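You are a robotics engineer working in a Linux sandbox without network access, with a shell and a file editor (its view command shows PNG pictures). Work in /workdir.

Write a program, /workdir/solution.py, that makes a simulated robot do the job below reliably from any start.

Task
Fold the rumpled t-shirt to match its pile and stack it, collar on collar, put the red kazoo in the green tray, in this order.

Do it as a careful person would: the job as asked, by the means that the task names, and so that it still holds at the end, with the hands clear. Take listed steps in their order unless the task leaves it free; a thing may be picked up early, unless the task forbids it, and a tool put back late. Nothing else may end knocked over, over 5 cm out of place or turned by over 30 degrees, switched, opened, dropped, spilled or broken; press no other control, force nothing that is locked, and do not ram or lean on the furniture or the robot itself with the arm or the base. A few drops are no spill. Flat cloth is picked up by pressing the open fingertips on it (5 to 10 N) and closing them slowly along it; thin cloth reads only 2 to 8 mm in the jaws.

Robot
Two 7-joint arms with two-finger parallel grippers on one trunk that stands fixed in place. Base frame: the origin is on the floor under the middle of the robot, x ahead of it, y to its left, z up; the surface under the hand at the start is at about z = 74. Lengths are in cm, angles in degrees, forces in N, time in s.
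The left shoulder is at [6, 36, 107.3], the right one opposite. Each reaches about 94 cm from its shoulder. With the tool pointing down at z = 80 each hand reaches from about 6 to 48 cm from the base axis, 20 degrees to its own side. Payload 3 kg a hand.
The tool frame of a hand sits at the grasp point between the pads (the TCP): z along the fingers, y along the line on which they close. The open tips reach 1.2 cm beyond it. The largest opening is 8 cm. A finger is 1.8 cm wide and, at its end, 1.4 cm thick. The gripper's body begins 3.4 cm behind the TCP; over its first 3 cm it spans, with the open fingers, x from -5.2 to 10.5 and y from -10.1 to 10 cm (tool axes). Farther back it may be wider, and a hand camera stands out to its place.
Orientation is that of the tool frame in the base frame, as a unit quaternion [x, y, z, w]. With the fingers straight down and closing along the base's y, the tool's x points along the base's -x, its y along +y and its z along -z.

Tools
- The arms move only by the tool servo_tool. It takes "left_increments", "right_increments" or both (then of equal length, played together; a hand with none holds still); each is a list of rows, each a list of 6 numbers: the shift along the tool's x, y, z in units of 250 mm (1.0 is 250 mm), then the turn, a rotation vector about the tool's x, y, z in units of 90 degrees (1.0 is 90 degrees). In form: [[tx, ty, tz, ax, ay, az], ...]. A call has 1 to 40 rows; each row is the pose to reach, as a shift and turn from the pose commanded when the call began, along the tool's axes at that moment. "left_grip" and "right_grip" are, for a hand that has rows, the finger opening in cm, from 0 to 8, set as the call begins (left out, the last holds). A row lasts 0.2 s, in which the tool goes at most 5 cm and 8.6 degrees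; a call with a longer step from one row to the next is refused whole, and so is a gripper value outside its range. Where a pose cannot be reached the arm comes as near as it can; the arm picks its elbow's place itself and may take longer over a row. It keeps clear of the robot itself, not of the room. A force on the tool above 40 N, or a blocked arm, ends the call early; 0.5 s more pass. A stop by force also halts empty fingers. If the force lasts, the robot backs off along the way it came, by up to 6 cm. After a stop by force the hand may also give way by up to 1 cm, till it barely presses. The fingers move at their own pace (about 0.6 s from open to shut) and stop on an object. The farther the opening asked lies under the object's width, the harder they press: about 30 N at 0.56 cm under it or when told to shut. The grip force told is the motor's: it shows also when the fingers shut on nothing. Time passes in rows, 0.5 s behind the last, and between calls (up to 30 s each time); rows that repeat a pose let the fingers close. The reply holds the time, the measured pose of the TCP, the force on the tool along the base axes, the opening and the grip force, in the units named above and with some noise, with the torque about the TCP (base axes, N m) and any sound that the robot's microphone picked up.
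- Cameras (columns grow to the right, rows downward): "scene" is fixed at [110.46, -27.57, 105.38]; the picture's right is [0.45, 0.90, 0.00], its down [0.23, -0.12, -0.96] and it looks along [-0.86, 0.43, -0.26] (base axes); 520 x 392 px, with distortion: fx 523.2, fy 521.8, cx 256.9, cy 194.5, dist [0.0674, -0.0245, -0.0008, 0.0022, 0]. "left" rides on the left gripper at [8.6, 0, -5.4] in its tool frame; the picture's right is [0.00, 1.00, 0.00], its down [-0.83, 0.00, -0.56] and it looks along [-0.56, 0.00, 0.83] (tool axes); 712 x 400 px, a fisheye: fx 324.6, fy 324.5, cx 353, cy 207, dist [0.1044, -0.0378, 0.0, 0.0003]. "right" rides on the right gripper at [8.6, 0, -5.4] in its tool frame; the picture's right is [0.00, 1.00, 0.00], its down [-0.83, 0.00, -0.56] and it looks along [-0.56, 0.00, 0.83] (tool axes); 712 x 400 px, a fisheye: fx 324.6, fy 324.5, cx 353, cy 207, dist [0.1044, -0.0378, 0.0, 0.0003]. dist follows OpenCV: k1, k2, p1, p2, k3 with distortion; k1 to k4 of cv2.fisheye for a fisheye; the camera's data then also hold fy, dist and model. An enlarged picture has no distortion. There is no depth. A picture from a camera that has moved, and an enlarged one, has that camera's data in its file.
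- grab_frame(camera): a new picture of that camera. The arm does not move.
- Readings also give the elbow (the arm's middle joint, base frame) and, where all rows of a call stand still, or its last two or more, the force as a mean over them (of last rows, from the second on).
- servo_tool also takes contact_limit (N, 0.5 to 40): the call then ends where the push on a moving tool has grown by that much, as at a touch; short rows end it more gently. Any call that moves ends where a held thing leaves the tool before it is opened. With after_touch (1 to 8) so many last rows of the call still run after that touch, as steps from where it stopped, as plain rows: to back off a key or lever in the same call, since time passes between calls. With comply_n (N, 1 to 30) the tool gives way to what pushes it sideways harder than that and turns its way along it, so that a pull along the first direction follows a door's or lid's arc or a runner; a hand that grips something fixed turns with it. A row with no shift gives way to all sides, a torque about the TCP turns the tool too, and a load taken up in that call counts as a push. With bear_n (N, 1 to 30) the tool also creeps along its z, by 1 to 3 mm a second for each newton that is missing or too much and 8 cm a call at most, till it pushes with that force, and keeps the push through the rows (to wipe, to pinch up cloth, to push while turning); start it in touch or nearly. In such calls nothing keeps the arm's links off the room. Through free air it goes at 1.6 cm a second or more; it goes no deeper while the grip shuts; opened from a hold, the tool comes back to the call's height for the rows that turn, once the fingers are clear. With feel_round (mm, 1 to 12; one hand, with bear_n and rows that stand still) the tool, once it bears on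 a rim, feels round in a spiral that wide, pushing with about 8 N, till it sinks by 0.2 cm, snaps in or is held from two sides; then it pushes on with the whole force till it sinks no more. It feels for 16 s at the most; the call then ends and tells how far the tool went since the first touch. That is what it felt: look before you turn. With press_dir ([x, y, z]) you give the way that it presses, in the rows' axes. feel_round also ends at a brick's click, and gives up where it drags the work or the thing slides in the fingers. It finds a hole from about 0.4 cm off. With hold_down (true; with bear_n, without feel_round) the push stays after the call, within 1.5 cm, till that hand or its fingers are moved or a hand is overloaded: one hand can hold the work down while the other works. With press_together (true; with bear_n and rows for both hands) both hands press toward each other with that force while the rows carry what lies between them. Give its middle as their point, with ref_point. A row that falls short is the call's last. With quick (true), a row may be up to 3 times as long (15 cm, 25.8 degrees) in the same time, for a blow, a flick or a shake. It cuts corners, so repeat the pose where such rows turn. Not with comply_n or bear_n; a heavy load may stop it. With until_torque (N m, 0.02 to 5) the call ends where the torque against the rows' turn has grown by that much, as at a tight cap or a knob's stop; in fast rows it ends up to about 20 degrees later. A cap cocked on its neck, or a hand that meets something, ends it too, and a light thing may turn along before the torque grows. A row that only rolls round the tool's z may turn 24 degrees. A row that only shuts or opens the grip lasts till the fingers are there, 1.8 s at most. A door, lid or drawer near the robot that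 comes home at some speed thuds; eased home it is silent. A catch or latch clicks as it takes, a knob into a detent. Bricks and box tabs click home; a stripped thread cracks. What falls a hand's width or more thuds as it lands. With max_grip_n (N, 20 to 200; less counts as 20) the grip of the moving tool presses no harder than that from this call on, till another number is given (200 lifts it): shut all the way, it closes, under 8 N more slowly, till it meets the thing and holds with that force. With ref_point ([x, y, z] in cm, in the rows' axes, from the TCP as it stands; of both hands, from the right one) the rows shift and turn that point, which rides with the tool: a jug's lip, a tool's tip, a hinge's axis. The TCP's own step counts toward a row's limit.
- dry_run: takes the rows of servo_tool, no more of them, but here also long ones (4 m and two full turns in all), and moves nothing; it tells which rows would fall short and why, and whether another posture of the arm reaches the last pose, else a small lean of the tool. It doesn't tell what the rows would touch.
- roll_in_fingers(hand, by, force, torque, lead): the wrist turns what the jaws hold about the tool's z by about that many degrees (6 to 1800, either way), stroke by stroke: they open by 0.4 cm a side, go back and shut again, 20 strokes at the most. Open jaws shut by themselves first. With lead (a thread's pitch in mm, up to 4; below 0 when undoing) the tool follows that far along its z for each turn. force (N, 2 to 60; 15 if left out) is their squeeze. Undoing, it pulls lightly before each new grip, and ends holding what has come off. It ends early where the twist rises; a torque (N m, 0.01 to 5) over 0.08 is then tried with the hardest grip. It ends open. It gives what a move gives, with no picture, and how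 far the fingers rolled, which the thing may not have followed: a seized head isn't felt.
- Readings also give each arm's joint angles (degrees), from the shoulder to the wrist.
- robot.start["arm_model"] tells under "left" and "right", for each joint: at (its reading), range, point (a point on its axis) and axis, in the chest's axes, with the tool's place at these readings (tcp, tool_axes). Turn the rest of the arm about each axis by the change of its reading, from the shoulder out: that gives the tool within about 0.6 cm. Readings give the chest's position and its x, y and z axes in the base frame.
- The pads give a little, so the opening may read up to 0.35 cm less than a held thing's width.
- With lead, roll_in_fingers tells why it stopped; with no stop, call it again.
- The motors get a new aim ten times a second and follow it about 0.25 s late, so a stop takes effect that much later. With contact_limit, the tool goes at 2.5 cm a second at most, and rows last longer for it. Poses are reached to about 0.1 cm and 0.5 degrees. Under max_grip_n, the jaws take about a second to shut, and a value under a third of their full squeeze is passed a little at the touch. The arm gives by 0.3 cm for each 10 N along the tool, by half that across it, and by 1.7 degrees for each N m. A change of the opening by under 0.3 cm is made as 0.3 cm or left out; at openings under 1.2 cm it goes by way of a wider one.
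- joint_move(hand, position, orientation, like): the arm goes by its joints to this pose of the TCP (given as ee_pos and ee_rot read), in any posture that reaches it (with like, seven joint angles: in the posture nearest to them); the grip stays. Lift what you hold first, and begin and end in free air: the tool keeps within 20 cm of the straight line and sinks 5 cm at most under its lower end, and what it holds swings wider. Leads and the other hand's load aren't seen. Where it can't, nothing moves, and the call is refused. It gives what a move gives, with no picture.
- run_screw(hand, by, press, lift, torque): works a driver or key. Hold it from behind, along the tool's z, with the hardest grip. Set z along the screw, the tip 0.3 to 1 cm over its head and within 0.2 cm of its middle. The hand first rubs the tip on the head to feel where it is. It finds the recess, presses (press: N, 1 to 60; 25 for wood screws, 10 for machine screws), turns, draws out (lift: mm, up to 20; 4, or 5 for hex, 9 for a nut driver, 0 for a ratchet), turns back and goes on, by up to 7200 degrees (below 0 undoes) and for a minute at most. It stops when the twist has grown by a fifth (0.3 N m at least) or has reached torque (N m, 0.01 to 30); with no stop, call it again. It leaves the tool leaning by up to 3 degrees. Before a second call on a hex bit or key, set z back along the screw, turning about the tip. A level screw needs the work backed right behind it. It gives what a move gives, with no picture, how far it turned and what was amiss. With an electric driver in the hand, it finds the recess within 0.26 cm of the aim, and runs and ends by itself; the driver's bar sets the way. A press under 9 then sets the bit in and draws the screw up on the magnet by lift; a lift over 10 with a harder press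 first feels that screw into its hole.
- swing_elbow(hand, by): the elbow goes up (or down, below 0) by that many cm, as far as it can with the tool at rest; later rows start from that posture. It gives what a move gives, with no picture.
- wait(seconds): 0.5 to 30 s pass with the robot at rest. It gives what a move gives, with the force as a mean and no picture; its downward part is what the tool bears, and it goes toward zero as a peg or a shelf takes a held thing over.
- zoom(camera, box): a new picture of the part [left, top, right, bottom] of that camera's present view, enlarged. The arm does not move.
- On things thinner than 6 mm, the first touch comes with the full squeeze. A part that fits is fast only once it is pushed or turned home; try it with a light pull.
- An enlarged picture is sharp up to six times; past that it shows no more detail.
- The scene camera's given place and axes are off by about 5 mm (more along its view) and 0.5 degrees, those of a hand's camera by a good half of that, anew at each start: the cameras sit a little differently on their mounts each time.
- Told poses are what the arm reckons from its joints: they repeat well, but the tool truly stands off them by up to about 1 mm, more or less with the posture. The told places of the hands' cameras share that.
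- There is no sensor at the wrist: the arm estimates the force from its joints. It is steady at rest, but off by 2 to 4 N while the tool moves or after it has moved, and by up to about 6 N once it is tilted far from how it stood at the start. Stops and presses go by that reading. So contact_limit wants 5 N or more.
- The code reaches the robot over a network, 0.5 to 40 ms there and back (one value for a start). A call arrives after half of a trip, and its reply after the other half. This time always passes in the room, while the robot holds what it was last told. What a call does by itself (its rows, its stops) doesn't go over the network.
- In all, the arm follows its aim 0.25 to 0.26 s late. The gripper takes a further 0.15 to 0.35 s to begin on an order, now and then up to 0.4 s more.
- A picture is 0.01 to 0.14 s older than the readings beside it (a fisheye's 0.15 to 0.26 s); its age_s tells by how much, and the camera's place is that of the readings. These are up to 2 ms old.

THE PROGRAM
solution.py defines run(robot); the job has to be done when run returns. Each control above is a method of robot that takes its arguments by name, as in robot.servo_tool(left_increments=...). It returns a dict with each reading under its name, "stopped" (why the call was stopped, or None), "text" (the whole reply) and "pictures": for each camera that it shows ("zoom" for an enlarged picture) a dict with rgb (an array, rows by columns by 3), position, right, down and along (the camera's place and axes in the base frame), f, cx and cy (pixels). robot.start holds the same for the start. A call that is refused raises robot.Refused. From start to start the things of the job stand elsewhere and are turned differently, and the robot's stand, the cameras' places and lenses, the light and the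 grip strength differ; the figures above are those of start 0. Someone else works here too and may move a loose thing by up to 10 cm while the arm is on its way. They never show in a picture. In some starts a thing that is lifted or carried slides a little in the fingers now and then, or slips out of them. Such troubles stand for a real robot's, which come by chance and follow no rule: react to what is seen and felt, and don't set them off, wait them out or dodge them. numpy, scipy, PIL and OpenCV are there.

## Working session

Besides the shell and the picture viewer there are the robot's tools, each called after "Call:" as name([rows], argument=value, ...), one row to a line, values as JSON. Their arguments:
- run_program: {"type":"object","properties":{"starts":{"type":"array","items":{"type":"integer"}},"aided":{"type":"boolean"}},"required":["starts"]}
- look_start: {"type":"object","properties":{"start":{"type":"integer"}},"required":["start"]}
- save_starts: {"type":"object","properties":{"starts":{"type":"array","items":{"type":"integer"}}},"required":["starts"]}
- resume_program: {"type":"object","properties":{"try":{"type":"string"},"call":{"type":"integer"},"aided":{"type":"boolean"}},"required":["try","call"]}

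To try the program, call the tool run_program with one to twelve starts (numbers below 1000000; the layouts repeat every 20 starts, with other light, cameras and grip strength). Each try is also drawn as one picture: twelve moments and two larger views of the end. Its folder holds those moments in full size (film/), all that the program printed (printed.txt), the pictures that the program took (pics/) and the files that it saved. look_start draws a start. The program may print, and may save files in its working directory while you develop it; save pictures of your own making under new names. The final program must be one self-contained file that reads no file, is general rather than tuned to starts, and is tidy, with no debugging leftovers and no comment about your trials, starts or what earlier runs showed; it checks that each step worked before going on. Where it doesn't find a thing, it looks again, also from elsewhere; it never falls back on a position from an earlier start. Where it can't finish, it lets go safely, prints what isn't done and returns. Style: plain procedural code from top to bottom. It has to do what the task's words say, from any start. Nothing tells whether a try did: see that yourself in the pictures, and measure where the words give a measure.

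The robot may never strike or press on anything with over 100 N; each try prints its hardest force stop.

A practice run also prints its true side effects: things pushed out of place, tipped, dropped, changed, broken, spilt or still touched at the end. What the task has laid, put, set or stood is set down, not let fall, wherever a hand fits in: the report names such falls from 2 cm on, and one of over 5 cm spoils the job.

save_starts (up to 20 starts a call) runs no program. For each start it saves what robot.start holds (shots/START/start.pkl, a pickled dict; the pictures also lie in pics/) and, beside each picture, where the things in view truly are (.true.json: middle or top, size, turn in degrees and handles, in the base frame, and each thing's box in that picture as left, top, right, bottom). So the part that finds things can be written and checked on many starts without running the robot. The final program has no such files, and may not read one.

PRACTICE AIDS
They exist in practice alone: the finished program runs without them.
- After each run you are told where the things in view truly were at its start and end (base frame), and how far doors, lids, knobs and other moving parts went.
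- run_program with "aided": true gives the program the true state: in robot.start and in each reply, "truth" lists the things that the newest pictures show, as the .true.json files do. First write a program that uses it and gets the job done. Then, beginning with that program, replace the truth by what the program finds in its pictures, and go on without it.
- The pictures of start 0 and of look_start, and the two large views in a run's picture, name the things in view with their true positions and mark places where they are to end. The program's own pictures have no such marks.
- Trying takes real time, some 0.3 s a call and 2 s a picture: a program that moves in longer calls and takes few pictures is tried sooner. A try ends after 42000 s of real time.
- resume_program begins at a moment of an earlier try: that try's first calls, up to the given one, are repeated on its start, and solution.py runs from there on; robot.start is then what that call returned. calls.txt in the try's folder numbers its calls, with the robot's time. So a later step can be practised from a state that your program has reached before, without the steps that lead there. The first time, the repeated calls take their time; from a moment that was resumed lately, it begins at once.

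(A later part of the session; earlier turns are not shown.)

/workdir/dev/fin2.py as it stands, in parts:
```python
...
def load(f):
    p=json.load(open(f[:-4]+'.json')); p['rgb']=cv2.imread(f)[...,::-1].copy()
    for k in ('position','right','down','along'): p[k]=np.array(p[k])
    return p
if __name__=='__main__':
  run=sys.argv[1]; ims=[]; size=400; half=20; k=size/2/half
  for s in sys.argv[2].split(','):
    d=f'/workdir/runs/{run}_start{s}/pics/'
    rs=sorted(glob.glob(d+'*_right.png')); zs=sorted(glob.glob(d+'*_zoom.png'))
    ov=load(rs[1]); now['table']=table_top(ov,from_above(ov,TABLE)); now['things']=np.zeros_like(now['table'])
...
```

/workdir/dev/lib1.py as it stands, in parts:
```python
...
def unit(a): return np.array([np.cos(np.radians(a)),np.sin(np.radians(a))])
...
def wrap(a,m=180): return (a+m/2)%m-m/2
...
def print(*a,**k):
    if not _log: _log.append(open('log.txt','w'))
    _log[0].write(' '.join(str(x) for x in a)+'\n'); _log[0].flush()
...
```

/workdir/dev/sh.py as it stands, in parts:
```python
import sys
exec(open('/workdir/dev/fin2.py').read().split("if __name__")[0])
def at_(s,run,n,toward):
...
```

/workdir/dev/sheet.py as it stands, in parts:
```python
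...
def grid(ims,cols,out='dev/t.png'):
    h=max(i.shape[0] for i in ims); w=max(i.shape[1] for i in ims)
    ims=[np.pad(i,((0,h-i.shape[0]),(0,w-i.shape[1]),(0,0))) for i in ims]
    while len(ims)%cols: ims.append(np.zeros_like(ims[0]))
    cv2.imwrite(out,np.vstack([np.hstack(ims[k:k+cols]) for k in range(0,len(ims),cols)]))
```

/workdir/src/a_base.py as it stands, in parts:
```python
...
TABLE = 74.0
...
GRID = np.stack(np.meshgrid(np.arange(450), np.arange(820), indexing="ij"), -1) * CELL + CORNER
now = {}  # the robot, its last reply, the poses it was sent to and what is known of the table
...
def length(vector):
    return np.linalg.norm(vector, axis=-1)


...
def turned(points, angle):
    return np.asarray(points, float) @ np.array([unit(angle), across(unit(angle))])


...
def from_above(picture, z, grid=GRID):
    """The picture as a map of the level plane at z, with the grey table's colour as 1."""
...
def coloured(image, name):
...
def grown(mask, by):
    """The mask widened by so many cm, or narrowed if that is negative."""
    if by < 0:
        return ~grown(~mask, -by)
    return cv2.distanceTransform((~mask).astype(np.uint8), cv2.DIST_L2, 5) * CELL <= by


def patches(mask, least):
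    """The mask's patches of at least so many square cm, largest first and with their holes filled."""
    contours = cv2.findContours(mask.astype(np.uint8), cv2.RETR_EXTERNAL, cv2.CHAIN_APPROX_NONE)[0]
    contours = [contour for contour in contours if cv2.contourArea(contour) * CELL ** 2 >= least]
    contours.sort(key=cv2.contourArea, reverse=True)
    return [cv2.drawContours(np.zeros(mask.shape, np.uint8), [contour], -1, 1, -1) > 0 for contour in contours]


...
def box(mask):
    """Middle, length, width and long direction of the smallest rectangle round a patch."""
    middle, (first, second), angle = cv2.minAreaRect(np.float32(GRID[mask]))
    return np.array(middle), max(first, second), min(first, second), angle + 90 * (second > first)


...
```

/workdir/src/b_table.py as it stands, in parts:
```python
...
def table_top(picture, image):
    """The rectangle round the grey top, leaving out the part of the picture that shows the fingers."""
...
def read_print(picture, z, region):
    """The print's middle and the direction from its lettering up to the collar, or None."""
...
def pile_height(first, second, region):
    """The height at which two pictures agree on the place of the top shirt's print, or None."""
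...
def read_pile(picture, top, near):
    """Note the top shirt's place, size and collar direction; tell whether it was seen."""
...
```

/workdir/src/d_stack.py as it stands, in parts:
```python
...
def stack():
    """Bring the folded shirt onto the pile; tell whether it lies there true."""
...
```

```bash
cd /workdir && sed -n 800,1122p solution.py
```

```text
    depth, flip = cloth[:, 0].max(), np.array([side, 1])
    stops = [(hand, [0, SIDE[hand] * half]) for hand in HANDS] + [(hand, point * flip) for hand, point in stops]
    starts = [(hand, [side * (depth + 6), SIDE[hand] * half]) for hand in HANDS]

    def cost(angle):
        later = 0 if strip is None else np.minimum(half_fold_cost(turned(strip * flip, angle)), 12)
        return (lying_cost(everywhere(cloth * flip, angle)) + strain(stops, angle) + later
                + 0.6 * crowding(everywhere((cloth + [6, 0]) * flip, angle), 3) + 0.05 * strain(starts, angle))

    least, middle, angle = best_place(range(-40, 41, 8), cost)
    return {"cost": least, "middle": middle, "angle": angle, "side": side, "depth": depth, "half": half,
            "centre": middle + turned([side * depth / 2, 0], angle)}


def lay_out(plan, longest):
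    """Lift the shirt by both hands till it hangs free, stretch it gently and draw it out flat on the table."""
    middle, angle, half = pair_of(now)
    yaws = {hand: now[hand][3] - angle for hand in HANDS}
    trail = plan["side"] * unit(plan["angle"])
    top = TABLE + plan["depth"] + 6
    run = plan["depth"] + 14
    while run > 20:
        poses = pair_poses(plan["middle"] + run * trail, plan["angle"], longest / 2, top, yaws)
        if all(length(pose[4:]) < 32 and length(pose[:2] - SHOULDER[hand][:2]) > 26 and pose[0] > 24
               for hand, pose in poses.items()):
            break
        run -= 1
    start = plan["middle"] + run * trail
    half = min(half, longest / 2 - 3) - 0.5
    way = [pair_poses(middle + (start - middle) * part, angle + (plan["angle"] - angle) * turn, half, z, yaws)
           for part, turn, z in ((0, 0, TABLE + 9), (0.3, 0.5, top - 16), (0.7, 1, top), (1, 1, top))]
    if not move({hand: [poses[hand] for poses in way] for hand in HANDS}, [3, 6, 6, 4]):
        return False
    taut = pair_poses(start, plan["angle"], longest / 2, top, yaws)
    move({hand: [pose] for hand, pose in taut.items()}, 0.5, contact_limit=5)
    if not all(holding(hand) for hand in HANDS):
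        return False
    half = pair_of(now)[2] - 1.3
    last = min(half, plan["half"] + 1)
    way = [pair_poses(plan["middle"] + back * trail, plan["angle"], span, z, yaws)
           for back, span, z in ((run, half, top - 1), (7, half, TABLE + 7.5), (0, last, TABLE + 2.8))]
    now["shirt"] = plan["centre"]
    if not move({hand: [poses[hand] for poses in way] for hand in HANDS}, [1, 4.8, 3]):
        return False
    let_go({hand: -3 * trail for hand in HANDS}, 3.5)
    return True


def loose_tip(shirt, spent):
    """Where to pinch a tip of the shirt that is sharp and far out, has stitching near it and may be a cuff."""
    mask = workable(shirt["mask"])
    cloth = GRID[mask]
    tips = hull(cloth)
    lines, body = cKDTree(shirt["features"][1][0]), cKDTree(cloth)
    sharp = 1 - body.query_ball_point(tips, 4, return_length=True) * CELL ** 2 / 25
    score = 2 * sharp + length(tips - cloth.mean(0)) / 20 - 0.25 * np.minimum(lines.query(tips)[0], 4)
    trust = np.clip((shirt["score"] - 35) / 25, 0, 2)
    for side in (1, -1):
        score += trust * np.exp(-length(tips - placed(shirt["fit"], CUFF * [side, 1])) ** 2 / 60)
    for place in spent:
        score -= 2 * np.exp(-length(tips - place) ** 2 / 50)
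    for tip in tips[np.argsort(-score)]:
        place = inset(mask, tip, 1.9)
        yield place, heading(place - tip) - 90


def hang_and_spread(shirt, spent):
    """Hang the shirt from one tip, take the point that hangs lowest as well, and lay it out between the two."""
    for place, yaw in islice(loose_tip(shirt, spent), 0, 12, 2):
        poses = choose({"right": pinch_poses("right", place, yaw)})
        if poses:
            break
    else:
        return False
    spent.append(place)
    if not pinch(poses):
        return False
    spent.clear()
    stops = [("left", [-20, 0]), ("left", [-4, 0]), ("right", [21, 0])]
    line = np.vstack([lattice(-18, 9, 14), [[-23, 0], [15, 0], [21, 0]]])
    _, middle, angle = best_place(range(-60, -19, 8),
                                  lambda angle: lying_cost(everywhere(line, angle)) + strain(stops, angle))
    along = unit(angle)
    yaw = easy_yaw("right", middle, angle)
    turn = yaw - now["right"][3]
    start = middle - 23 * along
    way = [raised("right", 6), pose_at("right", (place + middle) / 2, TABLE + 30, yaw - turn / 2),
           pose_at("right", start + 4 * along, TABLE + 54, yaw), pose_at("right", start, TABLE + 54, yaw),
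           pose_at("right", start, TABLE + 51, yaw), pose_at("right", middle + 21 * along, TABLE + 8, yaw)]
    now["shirt"] = middle
    if not move({"right": way}, [3, 8, 8, 2, 1.5, 4.8]) or not holding("right"):
        return False
    view = view_pose("left", middle - 17 * along + [0, 4], 38, -30, lean=22)
    move({"left": [view] * 3}, 9, grip=8)
    mask = shirt_mask(snap("left"), middle - 10 * along)
    if mask is None:
        return False
    mask = workable(mask)
    edge = contour_of(mask)[0]
    place = inset(mask, edge[np.argmax(length(edge - now["right"][:2]) * ((edge - now["right"][:2]) @ along < 0))], 2.1)
    _, angle, half = pair_of({"left": place, "right": now["right"]})
    poses = choose({"left": pinch_poses("left", place, angle + 90, -angle)})
    if not poses or not pinch(poses):
        return False
    half = min(half + 3, 21)
    cloth = np.array([[x, k * (half + 3 - 0.4 * x)] for x in range(0, 31, 6) for k in np.linspace(-1, 1, 7)])
    plan = min((plan_lay(cloth, [(hand, [22, 0]) for hand in HANDS], half, side) for side in (1, -1)),
               key=lambda plan: plan["cost"])
    laid = lay_out(plan, 52)
    spent.extend(now[hand][:2] for hand in HANDS)
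    return laid


def plan_by_side(shirt, side, doubt):
    """Plan to take the shirt by one side's hem corner and cuff and lay it on its front; None if they don't show."""
    (hem, hem_miss), (cuff, cuff_miss) = corners_of(shirt, side)
    if hem_miss > 7 or cuff_miss > 10 or shirt["score"] - 2 * (hem_miss + cuff_miss) < doubt:
        return None
    sleeve_hand = "left" if (cuff - hem) @ unit(heading(hem + cuff - [12, 0]) / 2 + 90) > 0 else "right"
    hem_hand = HANDS[sleeve_hand == "left"]
    places = {sleeve_hand: cuff, hem_hand: hem}
    middle, angle, _ = pair_of(places)
    held = np.array([HEM + [-1.5, 1.5], CUFF - [2.1, 0.2]])
    along = unit(heading(held[1] - held[0]))
    points = OUTLINE, PATTERN[0][0][::3], lattice(5, 35, 19)[:, ::-1]
    cloth, others, strip = ((part - held.mean(0)) @ np.array([across(along), along * SIDE[sleeve_hand]]).T
                            for part in (np.vstack(points), held * [-1, 1], STRIP))
    stops, half = list(zip((hem_hand, sleeve_hand), others)), length(held[1] - held[0]) / 2
    trailing = np.sign((placed(shirt["fit"], [0, 20]) - middle) @ unit(angle)) * (-1 if shirt["front"] else 1)
    plan = plan_lay(cloth, stops, half, trailing, strip)
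    if plan["cost"] > 100:  # No room this way round: lay it on its back, to be turned over by the other side.
        plan = dict(plan_lay(cloth, stops, half, -trailing), cost=100)
    return dict(plan, places=places, turn=plan["angle"] - angle, rank=hem_miss + 0.6 * cuff_miss + 0.05 * plan["cost"])


def side_grip(shirt, doubt):
    """The best plan by a side for which the arms reach both corners, with its pinch poses; or None."""
    plans = [plan for side in (1, -1) if (plan := plan_by_side(shirt, side, doubt))]
    for plan in sorted(plans, key=lambda plan: plan["rank"]):
        yaw = pair_of(plan["places"])[1] + 90
        poses = choose({hand: pinch_poses(hand, place, yaw, plan["turn"]) for hand, place in plan["places"].items()})
        if poses:
            return plan, poses
    return None


def side_pinches(shirt, side):
    """For each hand the poses in which it can pinch one side's hem corner or cuff to fold them in."""
    (hem, _), (cuff, _) = corners_of(shirt, side)
    if hem is None or cuff is None:
        return {hand: [] for hand in HANDS}
    outward = side * shirt["fit"][0]
    places = sorted([hem + 0.5 * outward, cuff], key=lambda place: -place[1])
    return {hand: pinch_poses(hand, place, heading(outward) + 90, freedom=50) for hand, place in zip(HANDS, places)}


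def flat_enough(shirt, overlap):
    """Whether the shirt lies on its front and fills so much of its flat outline, with all four corners in reach."""
    misses = [miss for side in (1, -1) for _, miss in corners_of(shirt, side)]
    edge = shirt["features"][0][0]
    flat = polygon(placed(shirt["fit"], OUTLINE))
    middle = polygon(placed(shirt["fit"], [[-10, 1.5], [10, 1.5], [10, 38], [-10, 38]]))
    return (not shirt["front"] and shirt["overlap"] > overlap and max(misses) < 4.5
            and (middle & ~shirt["mask"]).sum() * CELL ** 2 < 6 and at(grown(flat, 3), edge).all()
            and all(poses for side in (1, -1) for poses in side_pinches(shirt, side).values()))


def spread(passes):
    """Work on the shirt until it lies flat on its front, for as long as there are passes left."""
    spent, by_side = [], 0
    shirt = read_shirt(*see_shirt())
    for _ in passes:
        # Each pass by a side that leaves the shirt unfinished casts more doubt on the fit.
        found = side_grip(shirt, (48, 72, 115, 115, np.inf)[by_side])
        by_side = by_side + 1 if found else 0
        if not (pinch(found[1]) and lay_out(found[0], 38) if found else hang_and_spread(shirt, spent)):
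            put_down()
        shirt = read_shirt(*see_shirt())
        if flat_enough(shirt, (0.932, 0.932, 0.932, 0.92, 0.9)[by_side]):
            return shirt
    raise Failed("the shirt could not be spread flat")


# ---------------------------------------------------------------- folding

def arches(poses, goals, low, upright=0):
    """For each hand the arch from its pinch to its goal, which it reaches at the height low."""
    paths = {}
    for hand, pose in poses.items():
        shift = goals[hand] - pose[:2]
        peak = 0.4 * length(shift)
        paths[hand] = [pose_at(hand, pose[:2] + part * shift, max(pose[2] + rise * peak, low + lift),
                               pose[3], (1 - upright * part) * pose[4:])
                       for part, rise, lift in ((0.2, 0.55, 0.5), (0.5, 1, 1.2), (0.8, 0.55, 0.8), (1, 0, 0))]
    return paths


def fold_side(shirt, side, crease):
    """Fold one side and its sleeve over the line through two points."""
    inward = across(unit(heading(crease[1] - crease[0])))
    inward *= -np.sign(side * shirt["fit"][0] @ inward)

    def way(poses):
        goals = {hand: mirrored(pose[:2], crease[0], inward) - 1.5 * inward for hand, pose in poses.items()}
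        return arches(poses, goals, TABLE + 2.7, 1)

    poses = choose(side_pinches(shirt, side), way)
    if not poses or not pinch(poses, 3.2) or not move(way(poses), 2.5):
        return False
    let_go({hand: 3 * inward for hand in HANDS}, 2.4)
    return True


def crease_seen(fit, edge, side):
    """How far out the outline runs on a folded side, at the hem and at the shoulder."""
    u, v = ((edge - fit[2]) @ np.linalg.inv(fit[:2])).T
    chosen = (side * u > 4) & (v > 4) & (v < 35)
    if chosen.sum() < 20:
        return np.full(2, np.inf)
    return np.polyval(np.polyfit(v[chosen], side * u[chosen], 1), [0, 40])


def fold_sides(shirt):
    """Fold both sides in to the pile's width, a little narrower at the hem; give the collar's direction or None."""
    half = now["pile"]["wide"] / 2 + np.array([-1.4, -0.15])
    first = 1 if shirt["fit"][0, 0] < 0 else -1
    if not fold_side(shirt, first, placed(shirt["fit"], np.column_stack([first * half, [0, 40]]))):
        return None
    picture, mask = see_shirt(28, 58)
    features = [contour_of(mask), dark_lines(picture, mask, TABLE + 0.4)]
    pattern = [(points[first * points[:, 0] < 4], normals[first * points[:, 0] < 4]) for points, normals in PATTERN]
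    fit = refined(refined(shirt["fit"], features, pattern)[0], features, pattern)[0]
    excess = crease_seen(fit, features[0][0], first) - half
    if abs(excess).max() > 3:
        return None
    half = half - np.clip(0.5 * excess, -1, 1)
    if not fold_side({"fit": fit, "mask": mask}, -first, placed(fit, np.column_stack([-first * half, [0, 40]]))):
        return None
    return heading(fit[1])


def see_strip(toward):
    """The shirt with its sides folded in: hem, direction, length and shoulders; None if it is not straight."""
    _, mask = see_shirt(27, 58)
    angle = toward
    for _ in range(2):
        v, u = turned(GRID[mask], -angle).T
        start, end = np.percentile(v, [0.5, 99.8])
        stations = np.linspace(start + 2.5, end - 5, 12)
        sides = np.array([np.percentile(u[abs(v - station) < 1], [0, 100]) for station in stations])
        slope, offset = np.polyfit(stations, sides.mean(1), 1)
        hem = turned([start, offset + slope * start], angle)
        angle += np.degrees(np.arctan(slope))
    sides -= (offset + slope * stations)[:, None]
    excess = np.diff(sides)[:, 0] - now["pile"]["wide"]
    if not 37 < end - start < 45 or excess.max() > 2.8 or excess[6:].min() < -2.9:
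        return None
    v, u = turned(GRID[mask] - hem, -angle).T
    inners = sides[-1].mean() + np.array([-1, 1]) * max(np.ptp(sides[-1]) / 2 - 2, 7)
    shoulders = [hem + turned([v[abs(u - inner) < 0.5].max() - 1.9, inner], angle) for inner in inners]
    return {"mask": mask, "hem": hem, "angle": angle, "long": end - start, "shoulders": shoulders}


def close_pairs(spots):
    """Poses for two pinches a hand's width apart, the hands leaning apart with their cameras outside."""
    for left, right in sorted([spots, spots[::-1]], key=lambda pair: abs(wrap(heading(pair[1] - pair[0]) + 60))):
        line = heading(right - left)
        skews = dict.fromkeys(np.clip(wrap(-90 - line), -most, most) for most in (30, 15, 45))
        for (first, second), skew in product(((18, 18), (22, 8), (8, 22)), skews):
            away = wrap(line + skew)
            if -175 < away < -5:
                yield {"left": np.array([*left, TABLE + 1.35, away, *(first * unit(away))]),
                       "right": np.array([*right, TABLE + 1.35, away + 180, *(-second * unit(away))])}


def half_fold_cost(spots):
    """A cost for each origin of how badly the hands fit at the half fold's pinches and goals."""
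    costs = []
    for poses in islice(close_pairs(spots[:2]), 2):
        costs.append(0.004 * wrap(poses["left"][3] + 90) ** 2)
        for (hand, pose), over in product(poses.items(), (0, 1)):
            pose = pose + over * np.array([*(spots[2] - spots[0]), 2, 0, 0, 0])
            points = pose[:3] + frame(pose).apply(np.vstack([BODY[::2], TIPS[::3]]))
            for name, top in (("off pile", now["pile"]["top"]), ("room", TABLE + 2.9)):
                costs[-1] += 0.5 * crowding(everywhere(points[points[:, 2] < top, :2], 0), 2.5, name)
            distance = wrist_distance(hand, pose, ORIGINS)
            costs[-1] += (distance - np.clip(distance, NEAREST + 4, REACH - 1.5 + 2 * over)) ** 2
    return np.min(costs, 0)


def beside(hand, pose):
    return pose_at(hand, [max(pose[0], 52), pose[1] + 13 * SIDE[hand]], TABLE + 17, pose[3], pose[4:])


def way_in(hand, pose):
    """Way points to low over a pinch that begin ahead of the shoulder, which keeps the elbow outward."""
    ahead = pose_at(hand, [62, 30 * SIDE[hand]], TABLE + 24, pose[3], pose[4:])
    return [ahead, beside(hand, pose), approach(hand, pose, 7)[0]]


def half_fold_ways(strip, low):
    """The pinches at the shoulders and their ways to so low over the hem for which the hands have room."""
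    up = unit(strip["angle"])
    crease = strip["hem"] + (strip["long"] - now["pile"]["long"] - 0.4) * up
    for poses in close_pairs(strip["shoulders"]):
        # The fingers gather the cloth along the line on which they close.
        skew = wrap(poses["left"][3] + 90 - strip["angle"], 180)
        if abs(skew) > 35 and up[1] < 0:  # This way round they would fold the collar back.
            continue
        # Drawn to the pile later, the lower half will lag a little to one side.
        gathered = turned([3, -2.4 * unit(skew)[1] - 0.4], strip["angle"])
        goals = {hand: mirrored(pose[:2], crease, up) + gathered for hand, pose in poses.items()}
        paths = arches(poses, goals, TABLE + low)
        stops = [(hand, pose) for hand, path in paths.items() for pose in (poses[hand], path[-1])]
        strokes = [path[-1] - [*(5 * up), 0, 0, 0, 0] for path in paths.values()]
        if (max(wrist_distance(*stop) for stop in stops) < REACH + 2.5
                and min(map(clearance, [pose for _, pose in stops] + strokes)) > 0.1):
            yield poses, paths


def plan_half_fold(strip, lows):
    for poses, paths in (way for low in lows for way in islice(half_fold_ways(strip, low), 4)):
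        if reachable({hand: way_in(hand, pose) + [pose] + paths[hand] for hand, pose in poses.items()}):
```

```bash
cd /workdir && sed -n 1170,1584p solution.py
```

```text
def fold_in_half(toward):
    """Fold the upper half over onto the hem, so that the chest is on top; tell whether that was done."""
    for attempt in range(4):
        strip = see_strip(toward)
        if strip is None:
            return False
        toward, plan = strip["angle"], plan_half_fold(strip, (3.4, 4.1, 5.2)[:2 + attempt])
        if plan is None:
            toward = shift_strip(strip)
            continue
        poses, paths = plan
        folded = (move({hand: way_in(hand, pose) for hand, pose in poses.items()}, 9, grip=5)
                  and pinch(poses, 5, 7) and move(paths, 3))
        if folded:
            let_go({hand: -5 * unit(toward) for hand in HANDS}, 3.5)
        else:
            put_down()
        move({hand: [raised(hand, 8), beside(hand, now[hand])] for hand in HANDS}, 9)
        if folded:
            now["shirt"] = strip["hem"] + 7 * unit(toward)
            return True
    return False


# ---------------------------------------------------------------- stacking

# Drawn by a corner, the folded shirt follows like a cart with a wheel so far behind the hand.
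WHEEL = 18.0
# The hand's height over the pile, by the way that this wheel has still to go.
RAMP = np.array([[0, 3.2], [5.3, 8], [10.5, 11], [17, 11], [27.5, 7], [38, -2.3]])


def see_packet():
    """The folded shirt on the table: middle, collar direction, size and where its label is; None if not neat."""
    picture, mask = see_shirt(20, 46)
    found = patches(coloured(from_above(picture, TABLE + 1.2), "orange") & grown(mask, 1), 100)
    printed = read_print(picture, TABLE + 2.4, found[0]) if found else None
    if printed is None:
        return None
    angle = printed[1] + wrap(box(found[0])[3] - printed[1], 90)
    v, u = turned(GRID[found[0]] - printed[0], -angle).T
    fold, (right, left) = np.percentile(v, 0.5), np.percentile(u[v < 4], [0.5, 99.5])
    collar = COLLAR[1] - PRINT[1]
    packet = {"angle": angle, "long": collar - fold, "wide": left - right,
              "label": -np.array([fold + collar, right + left]) / 2}
    packet["middle"] = printed[0] - turned(packet["label"], angle)
    pile = now["pile"]
    neat = (-1.2 < packet["long"] - pile["long"] < 3.1 and abs(packet["wide"] - pile["wide"]) < 2.4
            and abs(packet["label"][1]) < 2.2 and v.max() < collar + 3 and squareness(found[0]) > 0.78)
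    return packet if neat else None


def rolled(start, legs):
    """The wheel's places and headings along legs that each have a length and a turn."""
    states = [np.array(start, float)]
    for run, turn in legs:
        count = int(np.ceil(max(np.hypot(run, WHEEL * np.radians(turn)) / 3.7, abs(turn) / 7)))
        for _ in range(count):
            states.append(states[-1] + [*(run / count * unit(states[-1][2] + turn / count / 2)), turn / count])
    return np.array(states)


def courses(start, goal):
    """Ways for the wheel that are made of a bend, a straight, a bend and a last gentle bend; and their strain."""
    radii = (-30, -16, -9, -5, 5, 9, 16, 30)
    for last in (15, 0, -15, -30, -45, -60):
        # Lifted over the pile, the shirt swings wide in the last bend.
        aim = goal + [*((1.7 + 0.064 * last) * across(unit(goal[2]))), -3.5 - 0.18 * last]
        entry = rolled(aim, [(-30, -last)])[-1]
        for first, second in product(radii, radii):
            line = entry[:2] + second * across(unit(entry[2])) - start[:2] - first * across(unit(start[2]))
            if length(line) > abs(second - first):
                straight = heading(line) - np.degrees(np.arcsin((second - first) / length(line)))
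                bends = [(radius, turn % (360 * np.sign(radius)))
                         for radius, turn in ((first, straight - start[2]), (second, entry[2] - straight))]
                legs = [(radius * np.radians(turn), turn) for radius, turn in bends]
                legs = [legs[0], (np.sqrt(line @ line - (second - first) ** 2), 0), legs[1], (30, last)]
                if sum(abs(turn) for _, turn in legs) < 400:
                    yield legs, (sum(abs(turn) * (0.01 + 0.3 / abs(radius)) for radius, turn in bends)
                                 + 0.002 * last ** 2 + 0.03 * sum(run for run, _ in legs))


def plan_drag(packet):
    """The hand's places, headings and ways still to go as it draws the folded shirt by a corner onto the pile."""
    pile = now["pile"]
    corner = 1.7 - np.array([packet["long"], packet["wide"]]) / 2
    # Closing the fingers gathers the corner and so draws the rest of the shirt a little nearer.
    start, goal = (np.append(thing["middle"] + turned(corner - back * unit(heading(corner)), thing["angle"]),
                             thing["angle"] + heading(corner))
                   for thing, back in ((packet, WHEEL), (pile, WHEEL + 1.75)))
    outline = rectangle(0, 0, packet["long"], packet["wide"])
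    outline = turned(np.vstack([outline, (outline + np.roll(outline, 1, 0)) / 2]) - corner, -heading(corner))
    best = (np.inf,)
    for legs, cost in sorted(courses(start, goal), key=lambda item: item[1]):
        if cost > best[0]:
            break
        states = rolled(start, legs)
        left = np.append(np.cumsum(length(np.diff(states[::-1, :2], axis=0)))[::-1], 0)
        places = states[:, :2] + WHEEL * unit(states[:, 2]).T
        cloth = np.array([place + turned(outline, angle) for place, angle in zip(places, states[:, 2])])
        distance = length(places - SHOULDER["right"][:2])
        cost += (0.1 * (np.maximum(distance - 77, 0) ** 2 + np.maximum(30 - distance, 0) ** 2).sum()
                 + 0.3 * (np.maximum(2.5 - at(now["room"], cloth[left > 33]).min(1, initial=9), 0) ** 2).sum()
                 + 0.05 * (np.maximum(-at(now["inside"], cloth).min(1), 0) ** 2).sum())
        if cost < best[0]:
            best = cost, np.column_stack([places, states[:, 2], left])
    return best[1]


def drag_to_pile(packet):
    """Draw the folded shirt up onto the pile, or as far toward it as the wrist turns; tell whether it is there."""
    course = plan_drag(packet)
    top, place = now["pile"]["top"], course[0, :2]
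    heights = np.interp(course[:, 3], RAMP[:, 0], np.append(top + RAMP[:-1, 1], TABLE + 2.6))
    middles = np.array([middle_yaw("right", spot) for spot in course[:, :2]])
    options = []
    for yaw in easy_yaw("right", place, course[0, 2] + 90) + np.array([-180, 0, 180]):
        yaws = yaw + course[:, 2] - course[0, 2]
        way = [pose_at("right", *stop) for stop in zip(course[:, :2], heights, yaws)]
        count = np.cumprod(abs(yaws - middles) < 150).sum()
        pose = pose_at("right", place, TABLE + 1.6, yaw)
        options += [(pose, way)] if count == len(way) else []
        options += [(pose, way[:min(count, (course[:, 3] > 46).sum())])]
    for pose, way in sorted(options, key=lambda option: -len(option[1])):
        if len(way) > 3 and reachable({"right": approach("right", pose)[::3] + way[::-2][::-1]}):
            break
    else:
        return False
    if not pinch({"right": pose}, 5):
        return False
    arrived = move({"right": way[1:]}, 3.9) and holding("right")
    onward = unit(course[length(course[:len(way), :2] - now["right"][:2]).argmin(), 2])
    now["shirt"] = now["right"][:2] - 12 * onward
    if arrived:
        let_go({"right": 1.5 * onward}, 3.5)
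    else:
        put_down()
    return arrived and len(way) == len(course)


def lies_true(packet):
    """Whether the folded shirt lies on the pile edge on edge, with its print and collar uncovered and nothing out."""
    pile = now["pile"]
    travel({"right": view_pose("right", pile["middle"], 42)})
    picture, z = snap("right", rectangle(pile["middle"], 0, 46, 46)), pile["top"] + 2.3
    image = from_above(picture, pile["top"] + 1.5)
    found = patches(coloured(image, "orange") & now["table"], 100)
    printed = read_print(picture, z, found[0]) if found else None
    if printed is None:
        return False
    label, angle = printed
    middle = label - turned(packet["label"], angle)
    size = np.array([pile["long"] + 0.6, pile["wide"]])  # with the collar's tips
    spots = turned(GRID[found[0]] - pile["middle"], -pile["angle"]) - [0.3, 0]
    offset = turned(middle - pile["middle"], -pile["angle"]) - [0.5, 0]
    aligned = ((abs(spots) < size / 2 + 2.3).all() and (np.ptp(spots, axis=0) < size + 2.5).all()
               and abs(offset).max() < 2 and abs(wrap(angle - pile["angle"])) < 10)
    allowed = (polygon(rectangle(pile["middle"], pile["angle"], pile["long"] + 3, pile["wide"] + 3))
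               | polygon(rectangle(middle, angle, packet["long"] + 3, pile["wide"] + 3)))
    disc_top = from_above(picture, z, label + turned([[[2, 1.8], [2.7, 0], [2, -1.8]]], angle))[..., 0]
    return (aligned and (found[0] & ~allowed).sum() * CELL ** 2 < 1
            and disc_top.max() < 0.7 * np.median(image[found[0], 0]))


def stack():
    """Bring the folded shirt onto the pile; tell whether it lies there true."""
    read_pile(look("right", now["pile"]["middle"], 38), now["pile"]["top"], now["pile"]["middle"])
    for _ in range(5):
        packet = see_packet()
        if packet is None:
            return False
        if drag_to_pile(packet):
            return lies_true(packet)
        if on_pile():
            return False
    return False


def on_pile():
    return length(now["shirt"] - now["pile"]["middle"]) < 14


def take_off_pile():
    """Lift a shirt that lies badly on the pile by its top layer and lay it on the table."""
    pile = now["pile"]
    for shift in ([-2, 0], [2, 3], [-4, -3], [3, -2]):
        offset = turned(now["shirt"] - pile["middle"], -pile["angle"]) + shift
        place = pile["middle"] + turned(np.clip(offset, -6, 6), pile["angle"])
        above = pose_at("right", place, pile["top"] + 5, middle_yaw("right", place))
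        travel({"right": above + [0, 0, 10, 0, 0, 0]}, 5)
        move({"right": [above]}, 4)
        move({"right": [above - [0, 0, 4.5, 0, 0, 0]]}, 0.25, contact_limit=6)
        if nip(["right"]) and move({"right": [pose_at("right", place, TABLE + 45, above[3])]}, 3.5):
            put_down()
            return


# ---------------------------------------------------------------- the kazoo

def gripping():
    """Whether the left fingers squeeze something that is thicker than the tray's wall."""
    return gap("left") > 0.8 and now["reply"]["left_finger_force"] > 4


def spot(picture, colour, height=1.2):
    """The box round a kazoo or the tray in a picture, or None; the pile and what is far off don't count."""
    for patch in things_of(from_above(picture, TABLE + height), colour):
        middle = GRID[patch].mean(0)
        if at(now["off pile"], middle) > 2 and length(middle - picture["position"][:2]) < 45:
            return box(patch)
    return None


def see_kazoo_and_tray(near):
    """Look down on their last place, then from elsewhere."""
    for shift, height in (([0, 0], 40), ([0, -12], 52), ([10, 10], 52), ([-6, 0], 54), ([16, -10], 54)):
        picture = look("left", near + shift, height)
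        kazoo, tray = spot(picture, "red"), spot(picture, "green")
        if kazoo is not None and tray is not None:
            return kazoo, tray
    raise Failed("the red kazoo and the green tray were not both found")


def off_tray(kazoo, tray, stations):
    """How far outside the tray's outline the kazoo's middle line runs, at so many cm from its middle."""
    points = kazoo[0] + np.outer(stations, unit(kazoo[3]))
    return (abs(turned(points - tray[0], -tray[3])) - np.array(tray[1:3]) / 2).max(1)


def inside(kazoo, tray):
    return bool((off_tray(kazoo, tray, np.array([-0.5, 0, 0.5]) * kazoo[1]) < [-1.1, -1.5, -1.1]).all())


def hover_over(kazoo, height):
    """Hold the open hand along the kazoo, following it if it is moved; give the picture and its box, or None."""
    for _ in range(4):
        place, yaw = kazoo[0], easy_yaw("left", kazoo[0], kazoo[3])
        travel({"left": pose_at("left", place, TABLE + 15, yaw)}, 4)
        picture = snap("left")
        kazoo = spot(picture, "red", height)
        if kazoo is None:
            return None
        if length(kazoo[0] - place) < 2 and abs(wrap(kazoo[3] - yaw, 180)) < 15:
            return picture, (*kazoo[:3], yaw + wrap(kazoo[3] - yaw, 180))
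    return None


def room_round(picture, colours=("green", "blue")):
    """A map of the distance to the tray or the other kazoo."""
    image = from_above(picture, TABLE + 1.8)
    taken = np.any(sum((things_of(image, colour) for colour in colours), [np.zeros_like(now["table"])]), 0)
    return np.minimum(cv2.distanceTransform((~taken).astype(np.uint8), cv2.DIST_L2, 5) * CELL, 20)


def table_grip(room, kazoo):
    """The widest opening for which the fingers have room, and their shift from the kazoo's middle; or None."""
    shifts = np.array(list(product(np.arange(-3, 3.1, 0.5), (-0.5, 0, 0.5))))
    for width, least in ((5.4, 0.7), (4.6, 0.5), (4.0, 0.1)):
        fingers = np.array([[x, side * (width / 2 + y)]
                            for x, y, side in product((-0.9, 0, 0.9), (0, 0.7, 1.4), (1, -1))])
        free = np.array([at(room, kazoo[0] + turned(fingers + shift, kazoo[3])).min() for shift in shifts])
        best = np.argmax(np.minimum(free, 0.8) - 0.05 * length(shifts))
        if free[best] > least and (width == 4.0 or length(shifts[best]) < 1.2):
            return width, shifts[best]
    return None


def rim_grip(kazoo, tray):
    """An opening, and the shift from the kazoo's middle to the nearest place at which it rests on the rim."""
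    stations = np.arange(-4.25, 4.3, 0.25)
    misses = np.maximum(abs(off_tray(kazoo, tray, stations) + 0.6) - 0.5, 0)
    return 5.0, np.array([stations[np.argmin(misses + 0.1 * abs(stations))], 0])


def slide_clear(picture, kazoo, tray):
    """Slide the kazoo under the shut fingertips: to the tray's middle if it is over it, else to where there is room."""
    along, room = unit(kazoo[3]), np.minimum(room_round(picture), now["inside"])
    shift = max((side * 3 * across(along) for side in (1, -1)), key=lambda shift: at(room, kazoo[0] + shift))
    if off_tray(kazoo, tray, [0]) < -1.2:
        shift = 0.7 * (tray[0] - kazoo[0])
    body = GRID[coloured(from_above(picture, TABLE + 2), "red") & polygon(rectangle(kazoo[0], kazoo[3], 12, 3))]
    place = kazoo[0] + 1.9 * along * np.sign(((body - kazoo[0]) @ along).sum())  # on the side without the cap
    above = pose_at("left", place, TABLE + 6, easy_yaw("left", place, kazoo[3] + 90))
    move({"left": [raised("left", TABLE + 10 - now["left"][2])]}, 3)
    move({"left": [above + [0, 0, 3, 0, 0, 0], above]}, 3, grip=0)
    if not move({"left": [raised("left", -4.2)]}, 0.2, contact_limit=5):
        move({"left": [now["left"]] * 3 + [now["left"] + [*shift, 0, 0, 0, 0]]}, 0.5, bear_n=5)
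    move({"left": [raised("left", 4)]}, 2)


def close_on(kazoo, height, width, shift):
    """Lower the open fingers round a kazoo and close them gently; tell whether they got down that far."""
    low = pose_at("left", kazoo[0] + turned(shift, kazoo[3]), TABLE + height, kazoo[3])
    if move({"left": [low + [0, 0, 4.5, 0, 0, 0]]}, 3, grip=width):
        move({"left": [low]}, 0.4, contact_limit=8)
    if now["left"][2] > low[2] + 0.7:
        return False
    move({"left": [now["left"]] * 2}, 1, grip=0, max_grip_n=25)
    return True


def release_kazoo():
    move({"left": [now["left"], raised("left", 1.5), raised("left", 8)]}, [1, 1.5, 3.5], grip=4.6)


def pick_kazoo(kazoo, tray, on_rim):
    """Grip the kazoo across its body, on the table or on the rim; give its middle in the hand's axes, or None."""
    seen = hover_over(kazoo, 3.4 if on_rim else 1.2)
    if seen is None:
        return None
    picture, kazoo = seen
    grip = rim_grip(kazoo, tray) if on_rim else table_grip(room_round(picture), kazoo)
    if grip and close_on(kazoo, 3.95 if on_rim else 1.65, *grip):
        return -grip[1] * [1, 0] if gripping() else None
    if not on_rim:
        slide_clear(picture, kazoo, tray)
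    return None


def set_kazoo_down(held, tray):
    """Carry the kazoo low over the rim and lower it along the tray until it rests; follow a tray that was moved."""
    height = now["left"][2] + 5
    for _ in range(3):
        yaw = now["left"][3] + wrap(tray[3] - now["left"][3], 180)
        if abs(yaw - middle_yaw("left", tray[0])) > 150:
            yaw = easy_yaw("left", tray[0], yaw)
        above = pose_at("left", tray[0] - turned(held, yaw), height, yaw)
        for pose in (raised("left", height - now["left"][2]), above):
            move({"left": [pose]}, 2)
            if not gripping():
                return
        move({"left": [raised("left", TABLE + 2.1 - now["left"][2])]}, 0.4, contact_limit=6)
        if now["left"][2] < TABLE + 3.0 or not gripping():
            return
        before, tray = tray, spot(look("right", tray[0] - [0, 26], 44), "green") or tray
        travel({"right": rest_pose("right")})
        if length(tray[0] - before[0]) < 2.5:
            return


def put_kazoo_in_tray():
    """Put the kazoo in the tray, taking it up again from wherever it lands if it slips."""
    near, on_rim = GRID[now["things"]].mean(0), False
    travel({"right": rest_pose("right")})
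    for _ in range(10):
        kazoo, tray = see_kazoo_and_tray(near)
        near = tray[0]
        if inside(kazoo, tray):
            return
        on_rim = not on_rim and off_tray(kazoo, tray, np.linspace(-0.45, 0.45, 9) * kazoo[1]).min() < -0.2
        held = pick_kazoo(kazoo, tray, on_rim)
        if held is not None:
            set_kazoo_down(held, tray)
        release_kazoo()
    raise Failed("the red kazoo could not be put in the green tray")


def put_back(home):
    """Slide the blue kazoo back to where it lay at first, if it has been brushed out of place."""
    for shift, height in (([0, 0], 34), ([0, 0], 34), ([0, -8], 42), ([-5, 5], 42), ([0, 0], 34)):
        picture = look("left", home[0] + shift, height)
        kazoo = spot(picture, "blue")
        if kazoo is None:
            continue
        turn = wrap(home[3] - kazoo[3], 180)
        if length(kazoo[0] - home[0]) < 3 and abs(turn) < 18:
            return
        yaw = easy_yaw("left", kazoo[0], kazoo[3] + turn / 2) - turn / 2
        kazoo = (*kazoo[:3], yaw)
        grip = table_grip(room_round(picture, ["green"]), kazoo)
        if grip:
            travel({"left": pose_at("left", kazoo[0], TABLE + 12, yaw)}, 4)
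            if close_on(kazoo, 1.65, *grip) and gripping():
                place = home[0] + grip[1][0] * unit(yaw + turn)
                move({"left": [pose_at("left", place, TABLE + 1.75, yaw + turn)]}, 0.7)
            release_kazoo()
    raise Failed("the blue kazoo could not be put back")


# ---------------------------------------------------------------- the job

def fold_and_stack():
    """Spread the shirt, fold it and stack it; begin again from the spreading if a step goes wrong."""
    passes = iter(range(36))
    for _ in range(8):
        if on_pile():
            take_off_pile()
        toward = fold_sides(spread(passes))
        if toward is not None and fold_in_half(toward) and stack():
            return
        put_down()
    raise Failed("the shirt could not be folded neatly onto its pile")


def run(robot):
    now.update(robot=robot, reply=robot.start)
    now.update({hand: measured(hand, 0) for hand in HANDS})
    to_do = ["fold the t-shirt and stack it on its pile", "put the red kazoo in the green tray",
             "see that the blue kazoo is in its place"]
    try:
        find_pile(*survey())
        fold_and_stack()
        to_do.pop(0)
        put_kazoo_in_tray()
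        to_do.pop(0)
        for home in now["blue kazoos"]:
            put_back(home)
    except Exception as error:
        print(f"Stopped: {error}. Not done: {'; '.join(to_do)}.")
        with suppress(robot.Refused):
            put_down()
    with suppress(Failed, robot.Refused):
        travel({hand: rest_pose(hand) for hand in HANDS})
```

```bash
cd /workdir && for s in 401 407 409; do echo == $s; ls runs/026_start$s; grep -n -i -E "force|stop" runs/026_start$s/calls.txt | cut -c1-220 | head -20; done; head -5 runs/026_start407/calls.txt | cut -c1-300
```

```text
== 401
calls.txt
film
film.png
pics
printed.txt
solution.py
== 407
calls.txt
film
film.png
pics
printed.txt
solution.py
== 409
calls.txt
film
film.png
pics
printed.txt
solution.py
1 2.1 s servo_tool
2 2.1 s grab_frame
3 4.7 s servo_tool
4 4.7 s grab_frame
5 7.2 s servo_tool
```

```bash
cd /workdir && cat > dev/col.py <<'EOF'
"""col.py run=starts ...: lateral place of print and collar on the packet (before the drag) and on the pile"""
import sys
exec(open('/workdir/dev/fin2.py').read().split("if __name__")[0])
def cases():
    for run,sps in (a.split('=') for a in sys.argv[1:]):
      for s in sps.split(','):
        d=f'/workdir/runs/{run}_start{s}/pics/'
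        rs=sorted(glob.glob(d+'*_right.png')); zs=sorted(glob.glob(d+'*_zoom.png'))
        before=[r for r in rs if r<zs[-1]][-1]
        yield s,load(rs[1]),load(rs[2]),load(before),load([z for z in zs if z>before][0]),load(zs[-1]),load([z for z in zs if z<before][-1])
def meas(picture,z,near):
    ps=patches(coloured(from_above(picture,z),'orange')&now['table'],100); m=min(ps,key=lambda p:length(GRID[p].mean(0)-near))
    label,a=read_print(picture,z+0.8,m); mid,lo,wi,b=box(m); b=a+wrap(b-a,90)
    q=turned(GRID[m]-mid,-b); l=turned(label-mid,-b); c=turned(label+11.8*unit(a)-mid,-b)
    return m,mid,b,dict(label=l[1],collar=c[1],skew=wrap(a-b),wide=np.ptp(q[:,1]),long=np.ptp(q[:,0]))
ims=[]; size=200; half=15; k=size/2/half; R=[]
for s,ov,p1,before,pk,picture,strip in cases():
    now['table']=table_top(ov,from_above(ov,TABLE)); now['things']=np.zeros_like(now['table'])
    shirts=sorted(patches(coloured(from_above(ov,TABLE),"orange")&now['table'],150),key=squareness)
    top=pile_height(ov,p1,grown(shirts[-1],3)); read_pile(p1,top,GRID[shirts[-1]].mean(0)); read_pile(before,top,now['pile']['middle']); pile=now['pile']
    eye=pk['position']; near=eye[:2]+pk['along'][:2]*(TABLE-eye[2])/pk['along'][2]
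    out=[]
    for pic,z,n in ((pk,TABLE+1.4,near),(picture,top+1.5,pile['middle'])):
        m,mid,b,r=meas(pic,z,n); out.append((b,r))
        loc=half-np.stack(np.meshgrid(*[np.arange(size)/k]*2,indexing='ij'),-1)
        im=np.clip(from_above(pic,z,mid+turned(loc,b))[...,::-1]*150,0,255).astype(np.uint8).copy()
        cv2.line(im,(size//2,0),(size//2,25),(255,255,0),1); cv2.putText(im,f"{s} {b:.0f} {r['collar']:.1f}",(3,12),0,0.42,(255,255,0),1); ims.append(im)
    print(s,'packet dir %4.0f'%out[0][0],' | '.join(' '.join('%s %5.1f'%kv for kv in r.items()) for _,r in out))
    R.append([v for _,r in out for v in r.values()])
R=np.array(R); print('mean',R.mean(0).round(2),'\nsd',R.std(0).round(2))
grid(ims,8)
EOF
python dev/col.py 023=200,201,203,205,206,208,209,211,213,216,217,218 025=300,302,304,305,307,308,309,310,312,314,315,319 026=401,403,406,407,408,409,411,412,413,416,417,418
```

```text
200 packet dir   43 label   0.1 collar  -0.7 skew  -4.0 wide  20.7 long  22.2 | label   0.1 collar   0.3 skew   0.8 wide  21.8 long  22.8
201 packet dir   45 label  -0.2 collar  -0.0 skew   1.0 wide  20.1 long  21.6 | label  -0.9 collar  -0.3 skew   2.8 wide  21.2 long  22.6
203 packet dir   26 label   0.3 collar  -0.7 skew  -4.8 wide  19.8 long  22.4 | label  -0.5 collar  -1.3 skew  -4.0 wide  21.0 long  22.6
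205 packet dir   44 label   1.2 collar   1.5 skew   1.3 wide  18.2 long  22.5 | label   0.3 collar   0.1 skew  -0.7 wide  19.4 long  22.3
206 packet dir   31 label   0.8 collar   0.4 skew  -1.9 wide  19.2 long  22.2 | label   0.5 collar   0.4 skew  -0.3 wide  19.6 long  21.9
208 packet dir   88 label   0.6 collar   1.2 skew   2.8 wide  19.4 long  23.6 | label  -0.1 collar   0.8 skew   4.3 wide  19.8 long  24.0
209 packet dir   20 label   0.6 collar   0.7 skew   0.9 wide  18.7 long  23.2 | label  -0.4 collar  -0.1 skew   1.3 wide  20.0 long  22.9
211 packet dir   33 label   0.7 collar   1.0 skew   1.6 wide  18.9 long  23.4 | label   0.4 collar   0.7 skew   1.1 wide  19.2 long  23.1
213 packet dir   31 label  -0.2 collar  -0.2 skew  -0.2 wide  18.5 long  23.3 | label  -0.6 collar  -1.0 skew  -1.9 wide  20.2 long  23.3
216 packet dir   46 label   0.8 collar   1.2 skew   2.0 wide  20.1 long  24.2 | label   0.3 collar   0.7 skew   2.1 wide  20.6 long  23.8
217 packet dir   42 label   0.7 collar   1.1 skew   2.0 wide  20.1 long  20.5 | label   0.0 collar   0.8 skew   3.6 wide  21.1 long  21.9
218 packet dir -139 label  -0.4 collar  -0.6 skew  -1.0 wide  19.7 long  20.4 | label  -0.3 collar   0.4 skew   3.5 wide  20.2 long  23.8
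300 packet dir   47 label   1.1 collar   0.2 skew  -4.3 wide  22.0 long  23.1 | label   1.0 collar   2.3 skew   6.5 wide  20.4 long  23.2
302 packet dir   65 label  -0.0 collar  -0.3 skew  -1.5 wide  19.1 long  21.4 | label  -0.7 collar  -1.0 skew  -1.7 wide  20.9 long  22.4
304 packet dir   44 label   0.5 collar  -0.5 skew  -4.8 wide  20.1 long  22.7 | label   0.0 collar  -1.3 skew  -6.2 wide  20.3 long  23.1
305 packet dir   50 label   0.3 collar   0.1 skew  -1.2 wide  18.5 long  20.5 | label  -0.5 collar   0.2 skew   3.4 wide  20.1 long  22.3
307 packet dir -151 label  -0.1 collar   0.6 skew   3.4 wide  17.5 long  23.1 | label  -1.2 collar  -1.3 skew  -0.6 wide  19.4 long  23.2
308 packet dir   28 label   0.1 collar  -0.1 skew  -1.1 wide  18.5 long  21.9 | label   0.4 collar   1.5 skew   5.1 wide  19.3 long  22.7
309 packet dir   31 label  -0.9 collar  -0.7 skew   0.6 wide  19.0 long  22.6 | label  -1.9 collar  -1.8 skew   0.5 wide  20.0 long  23.6
310 packet dir   36 label   0.9 collar   1.0 skew   0.5 wide  18.9 long  21.9 | label   0.8 collar   0.4 skew  -2.1 wide  20.3 long  22.6
312 packet dir -143 label  -0.5 collar  -0.5 skew  -0.2 wide  18.1 long  24.1 | label  -0.4 collar  -0.4 skew   0.0 wide  19.3 long  23.7
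314 packet dir   27 label   1.5 collar   1.4 skew  -0.6 wide  19.0 long  22.3 | label   1.1 collar   1.6 skew   2.6 wide  19.9 long  22.1
315 packet dir   48 label   1.4 collar   1.4 skew   0.1 wide  18.7 long  22.0 | label   1.2 collar   1.1 skew  -0.5 wide  19.2 long  21.8
319 packet dir   27 label   0.9 collar   1.2 skew   1.4 wide  18.1 long  21.0 | label  -0.0 collar   0.5 skew   2.6 wide  19.4 long  22.4
401 packet dir   46 label  -0.8 collar  -1.0 skew  -0.9 wide  19.8 long  21.7 | label  -1.3 collar  -0.6 skew   3.3 wide  21.0 long  23.2
403 packet dir -149 label  -0.2 collar  -0.3 skew  -0.6 wide  18.7 long  22.1 | label  -1.5 collar  -1.8 skew  -1.5 wide  20.5 long  22.2
406 packet dir   27 label   1.3 collar   1.2 skew  -0.6 wide  20.1 long  21.0 | label   1.1 collar   1.4 skew   1.4 wide  20.5 long  23.1
407 packet dir   32 label  -1.1 collar  -1.0 skew   0.8 wide  17.7 long  23.0 | label  -1.8 collar  -1.3 skew   2.4 wide  18.7 long  22.5
408 packet dir -149 label   0.4 collar  -0.3 skew  -3.4 wide  18.7 long  22.3 | label   0.7 collar   0.9 skew   1.0 wide  18.9 long  22.8
409 packet dir   84 label   1.0 collar   0.9 skew  -0.4 wide  17.7 long  19.5 | label   0.7 collar   1.1 skew   2.1 wide  17.5 long  21.6
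411 packet dir   81 label   0.9 collar   1.8 skew   4.5 wide  20.1 long  19.6 | label  -0.2 collar  -0.3 skew  -0.7 wide  20.4 long  22.4
412 packet dir   48 label   0.8 collar   1.4 skew   3.2 wide  19.0 long  20.4 | label  -0.2 collar   0.2 skew   1.7 wide  19.9 long  22.9
413 packet dir   40 label  -0.8 collar  -1.0 skew  -0.8 wide  19.5 long  22.7 | label  -1.1 collar  -0.9 skew   1.0 wide  20.8 long  23.0
416 packet dir   45 label  -0.4 collar   0.2 skew   3.0 wide  17.7 long  22.3 | label  -0.8 collar   0.4 skew   6.0 wide  19.3 long  22.8
417 packet dir  -91 label  -0.5 collar  -0.1 skew   1.9 wide  17.4 long  22.4 | label  -0.6 collar  -0.2 skew   2.1 wide  18.5 long  23.0
418 packet dir -145 label  -0.5 collar  -0.3 skew   1.2 wide  17.8 long  22.5 | label  -0.8 collar  -1.4 skew  -2.6 wide  18.5 long  21.6
mean [ 2.800e-01  2.800e-01 -1.000e-02  1.903e+01  2.211e+01 -2.000e-01
  2.000e-02  1.070e+00  1.992e+01  2.275e+01] 
sd [0.7  0.83 2.26 1.   1.13 0.8  1.02 2.67 0.87 0.61]
```

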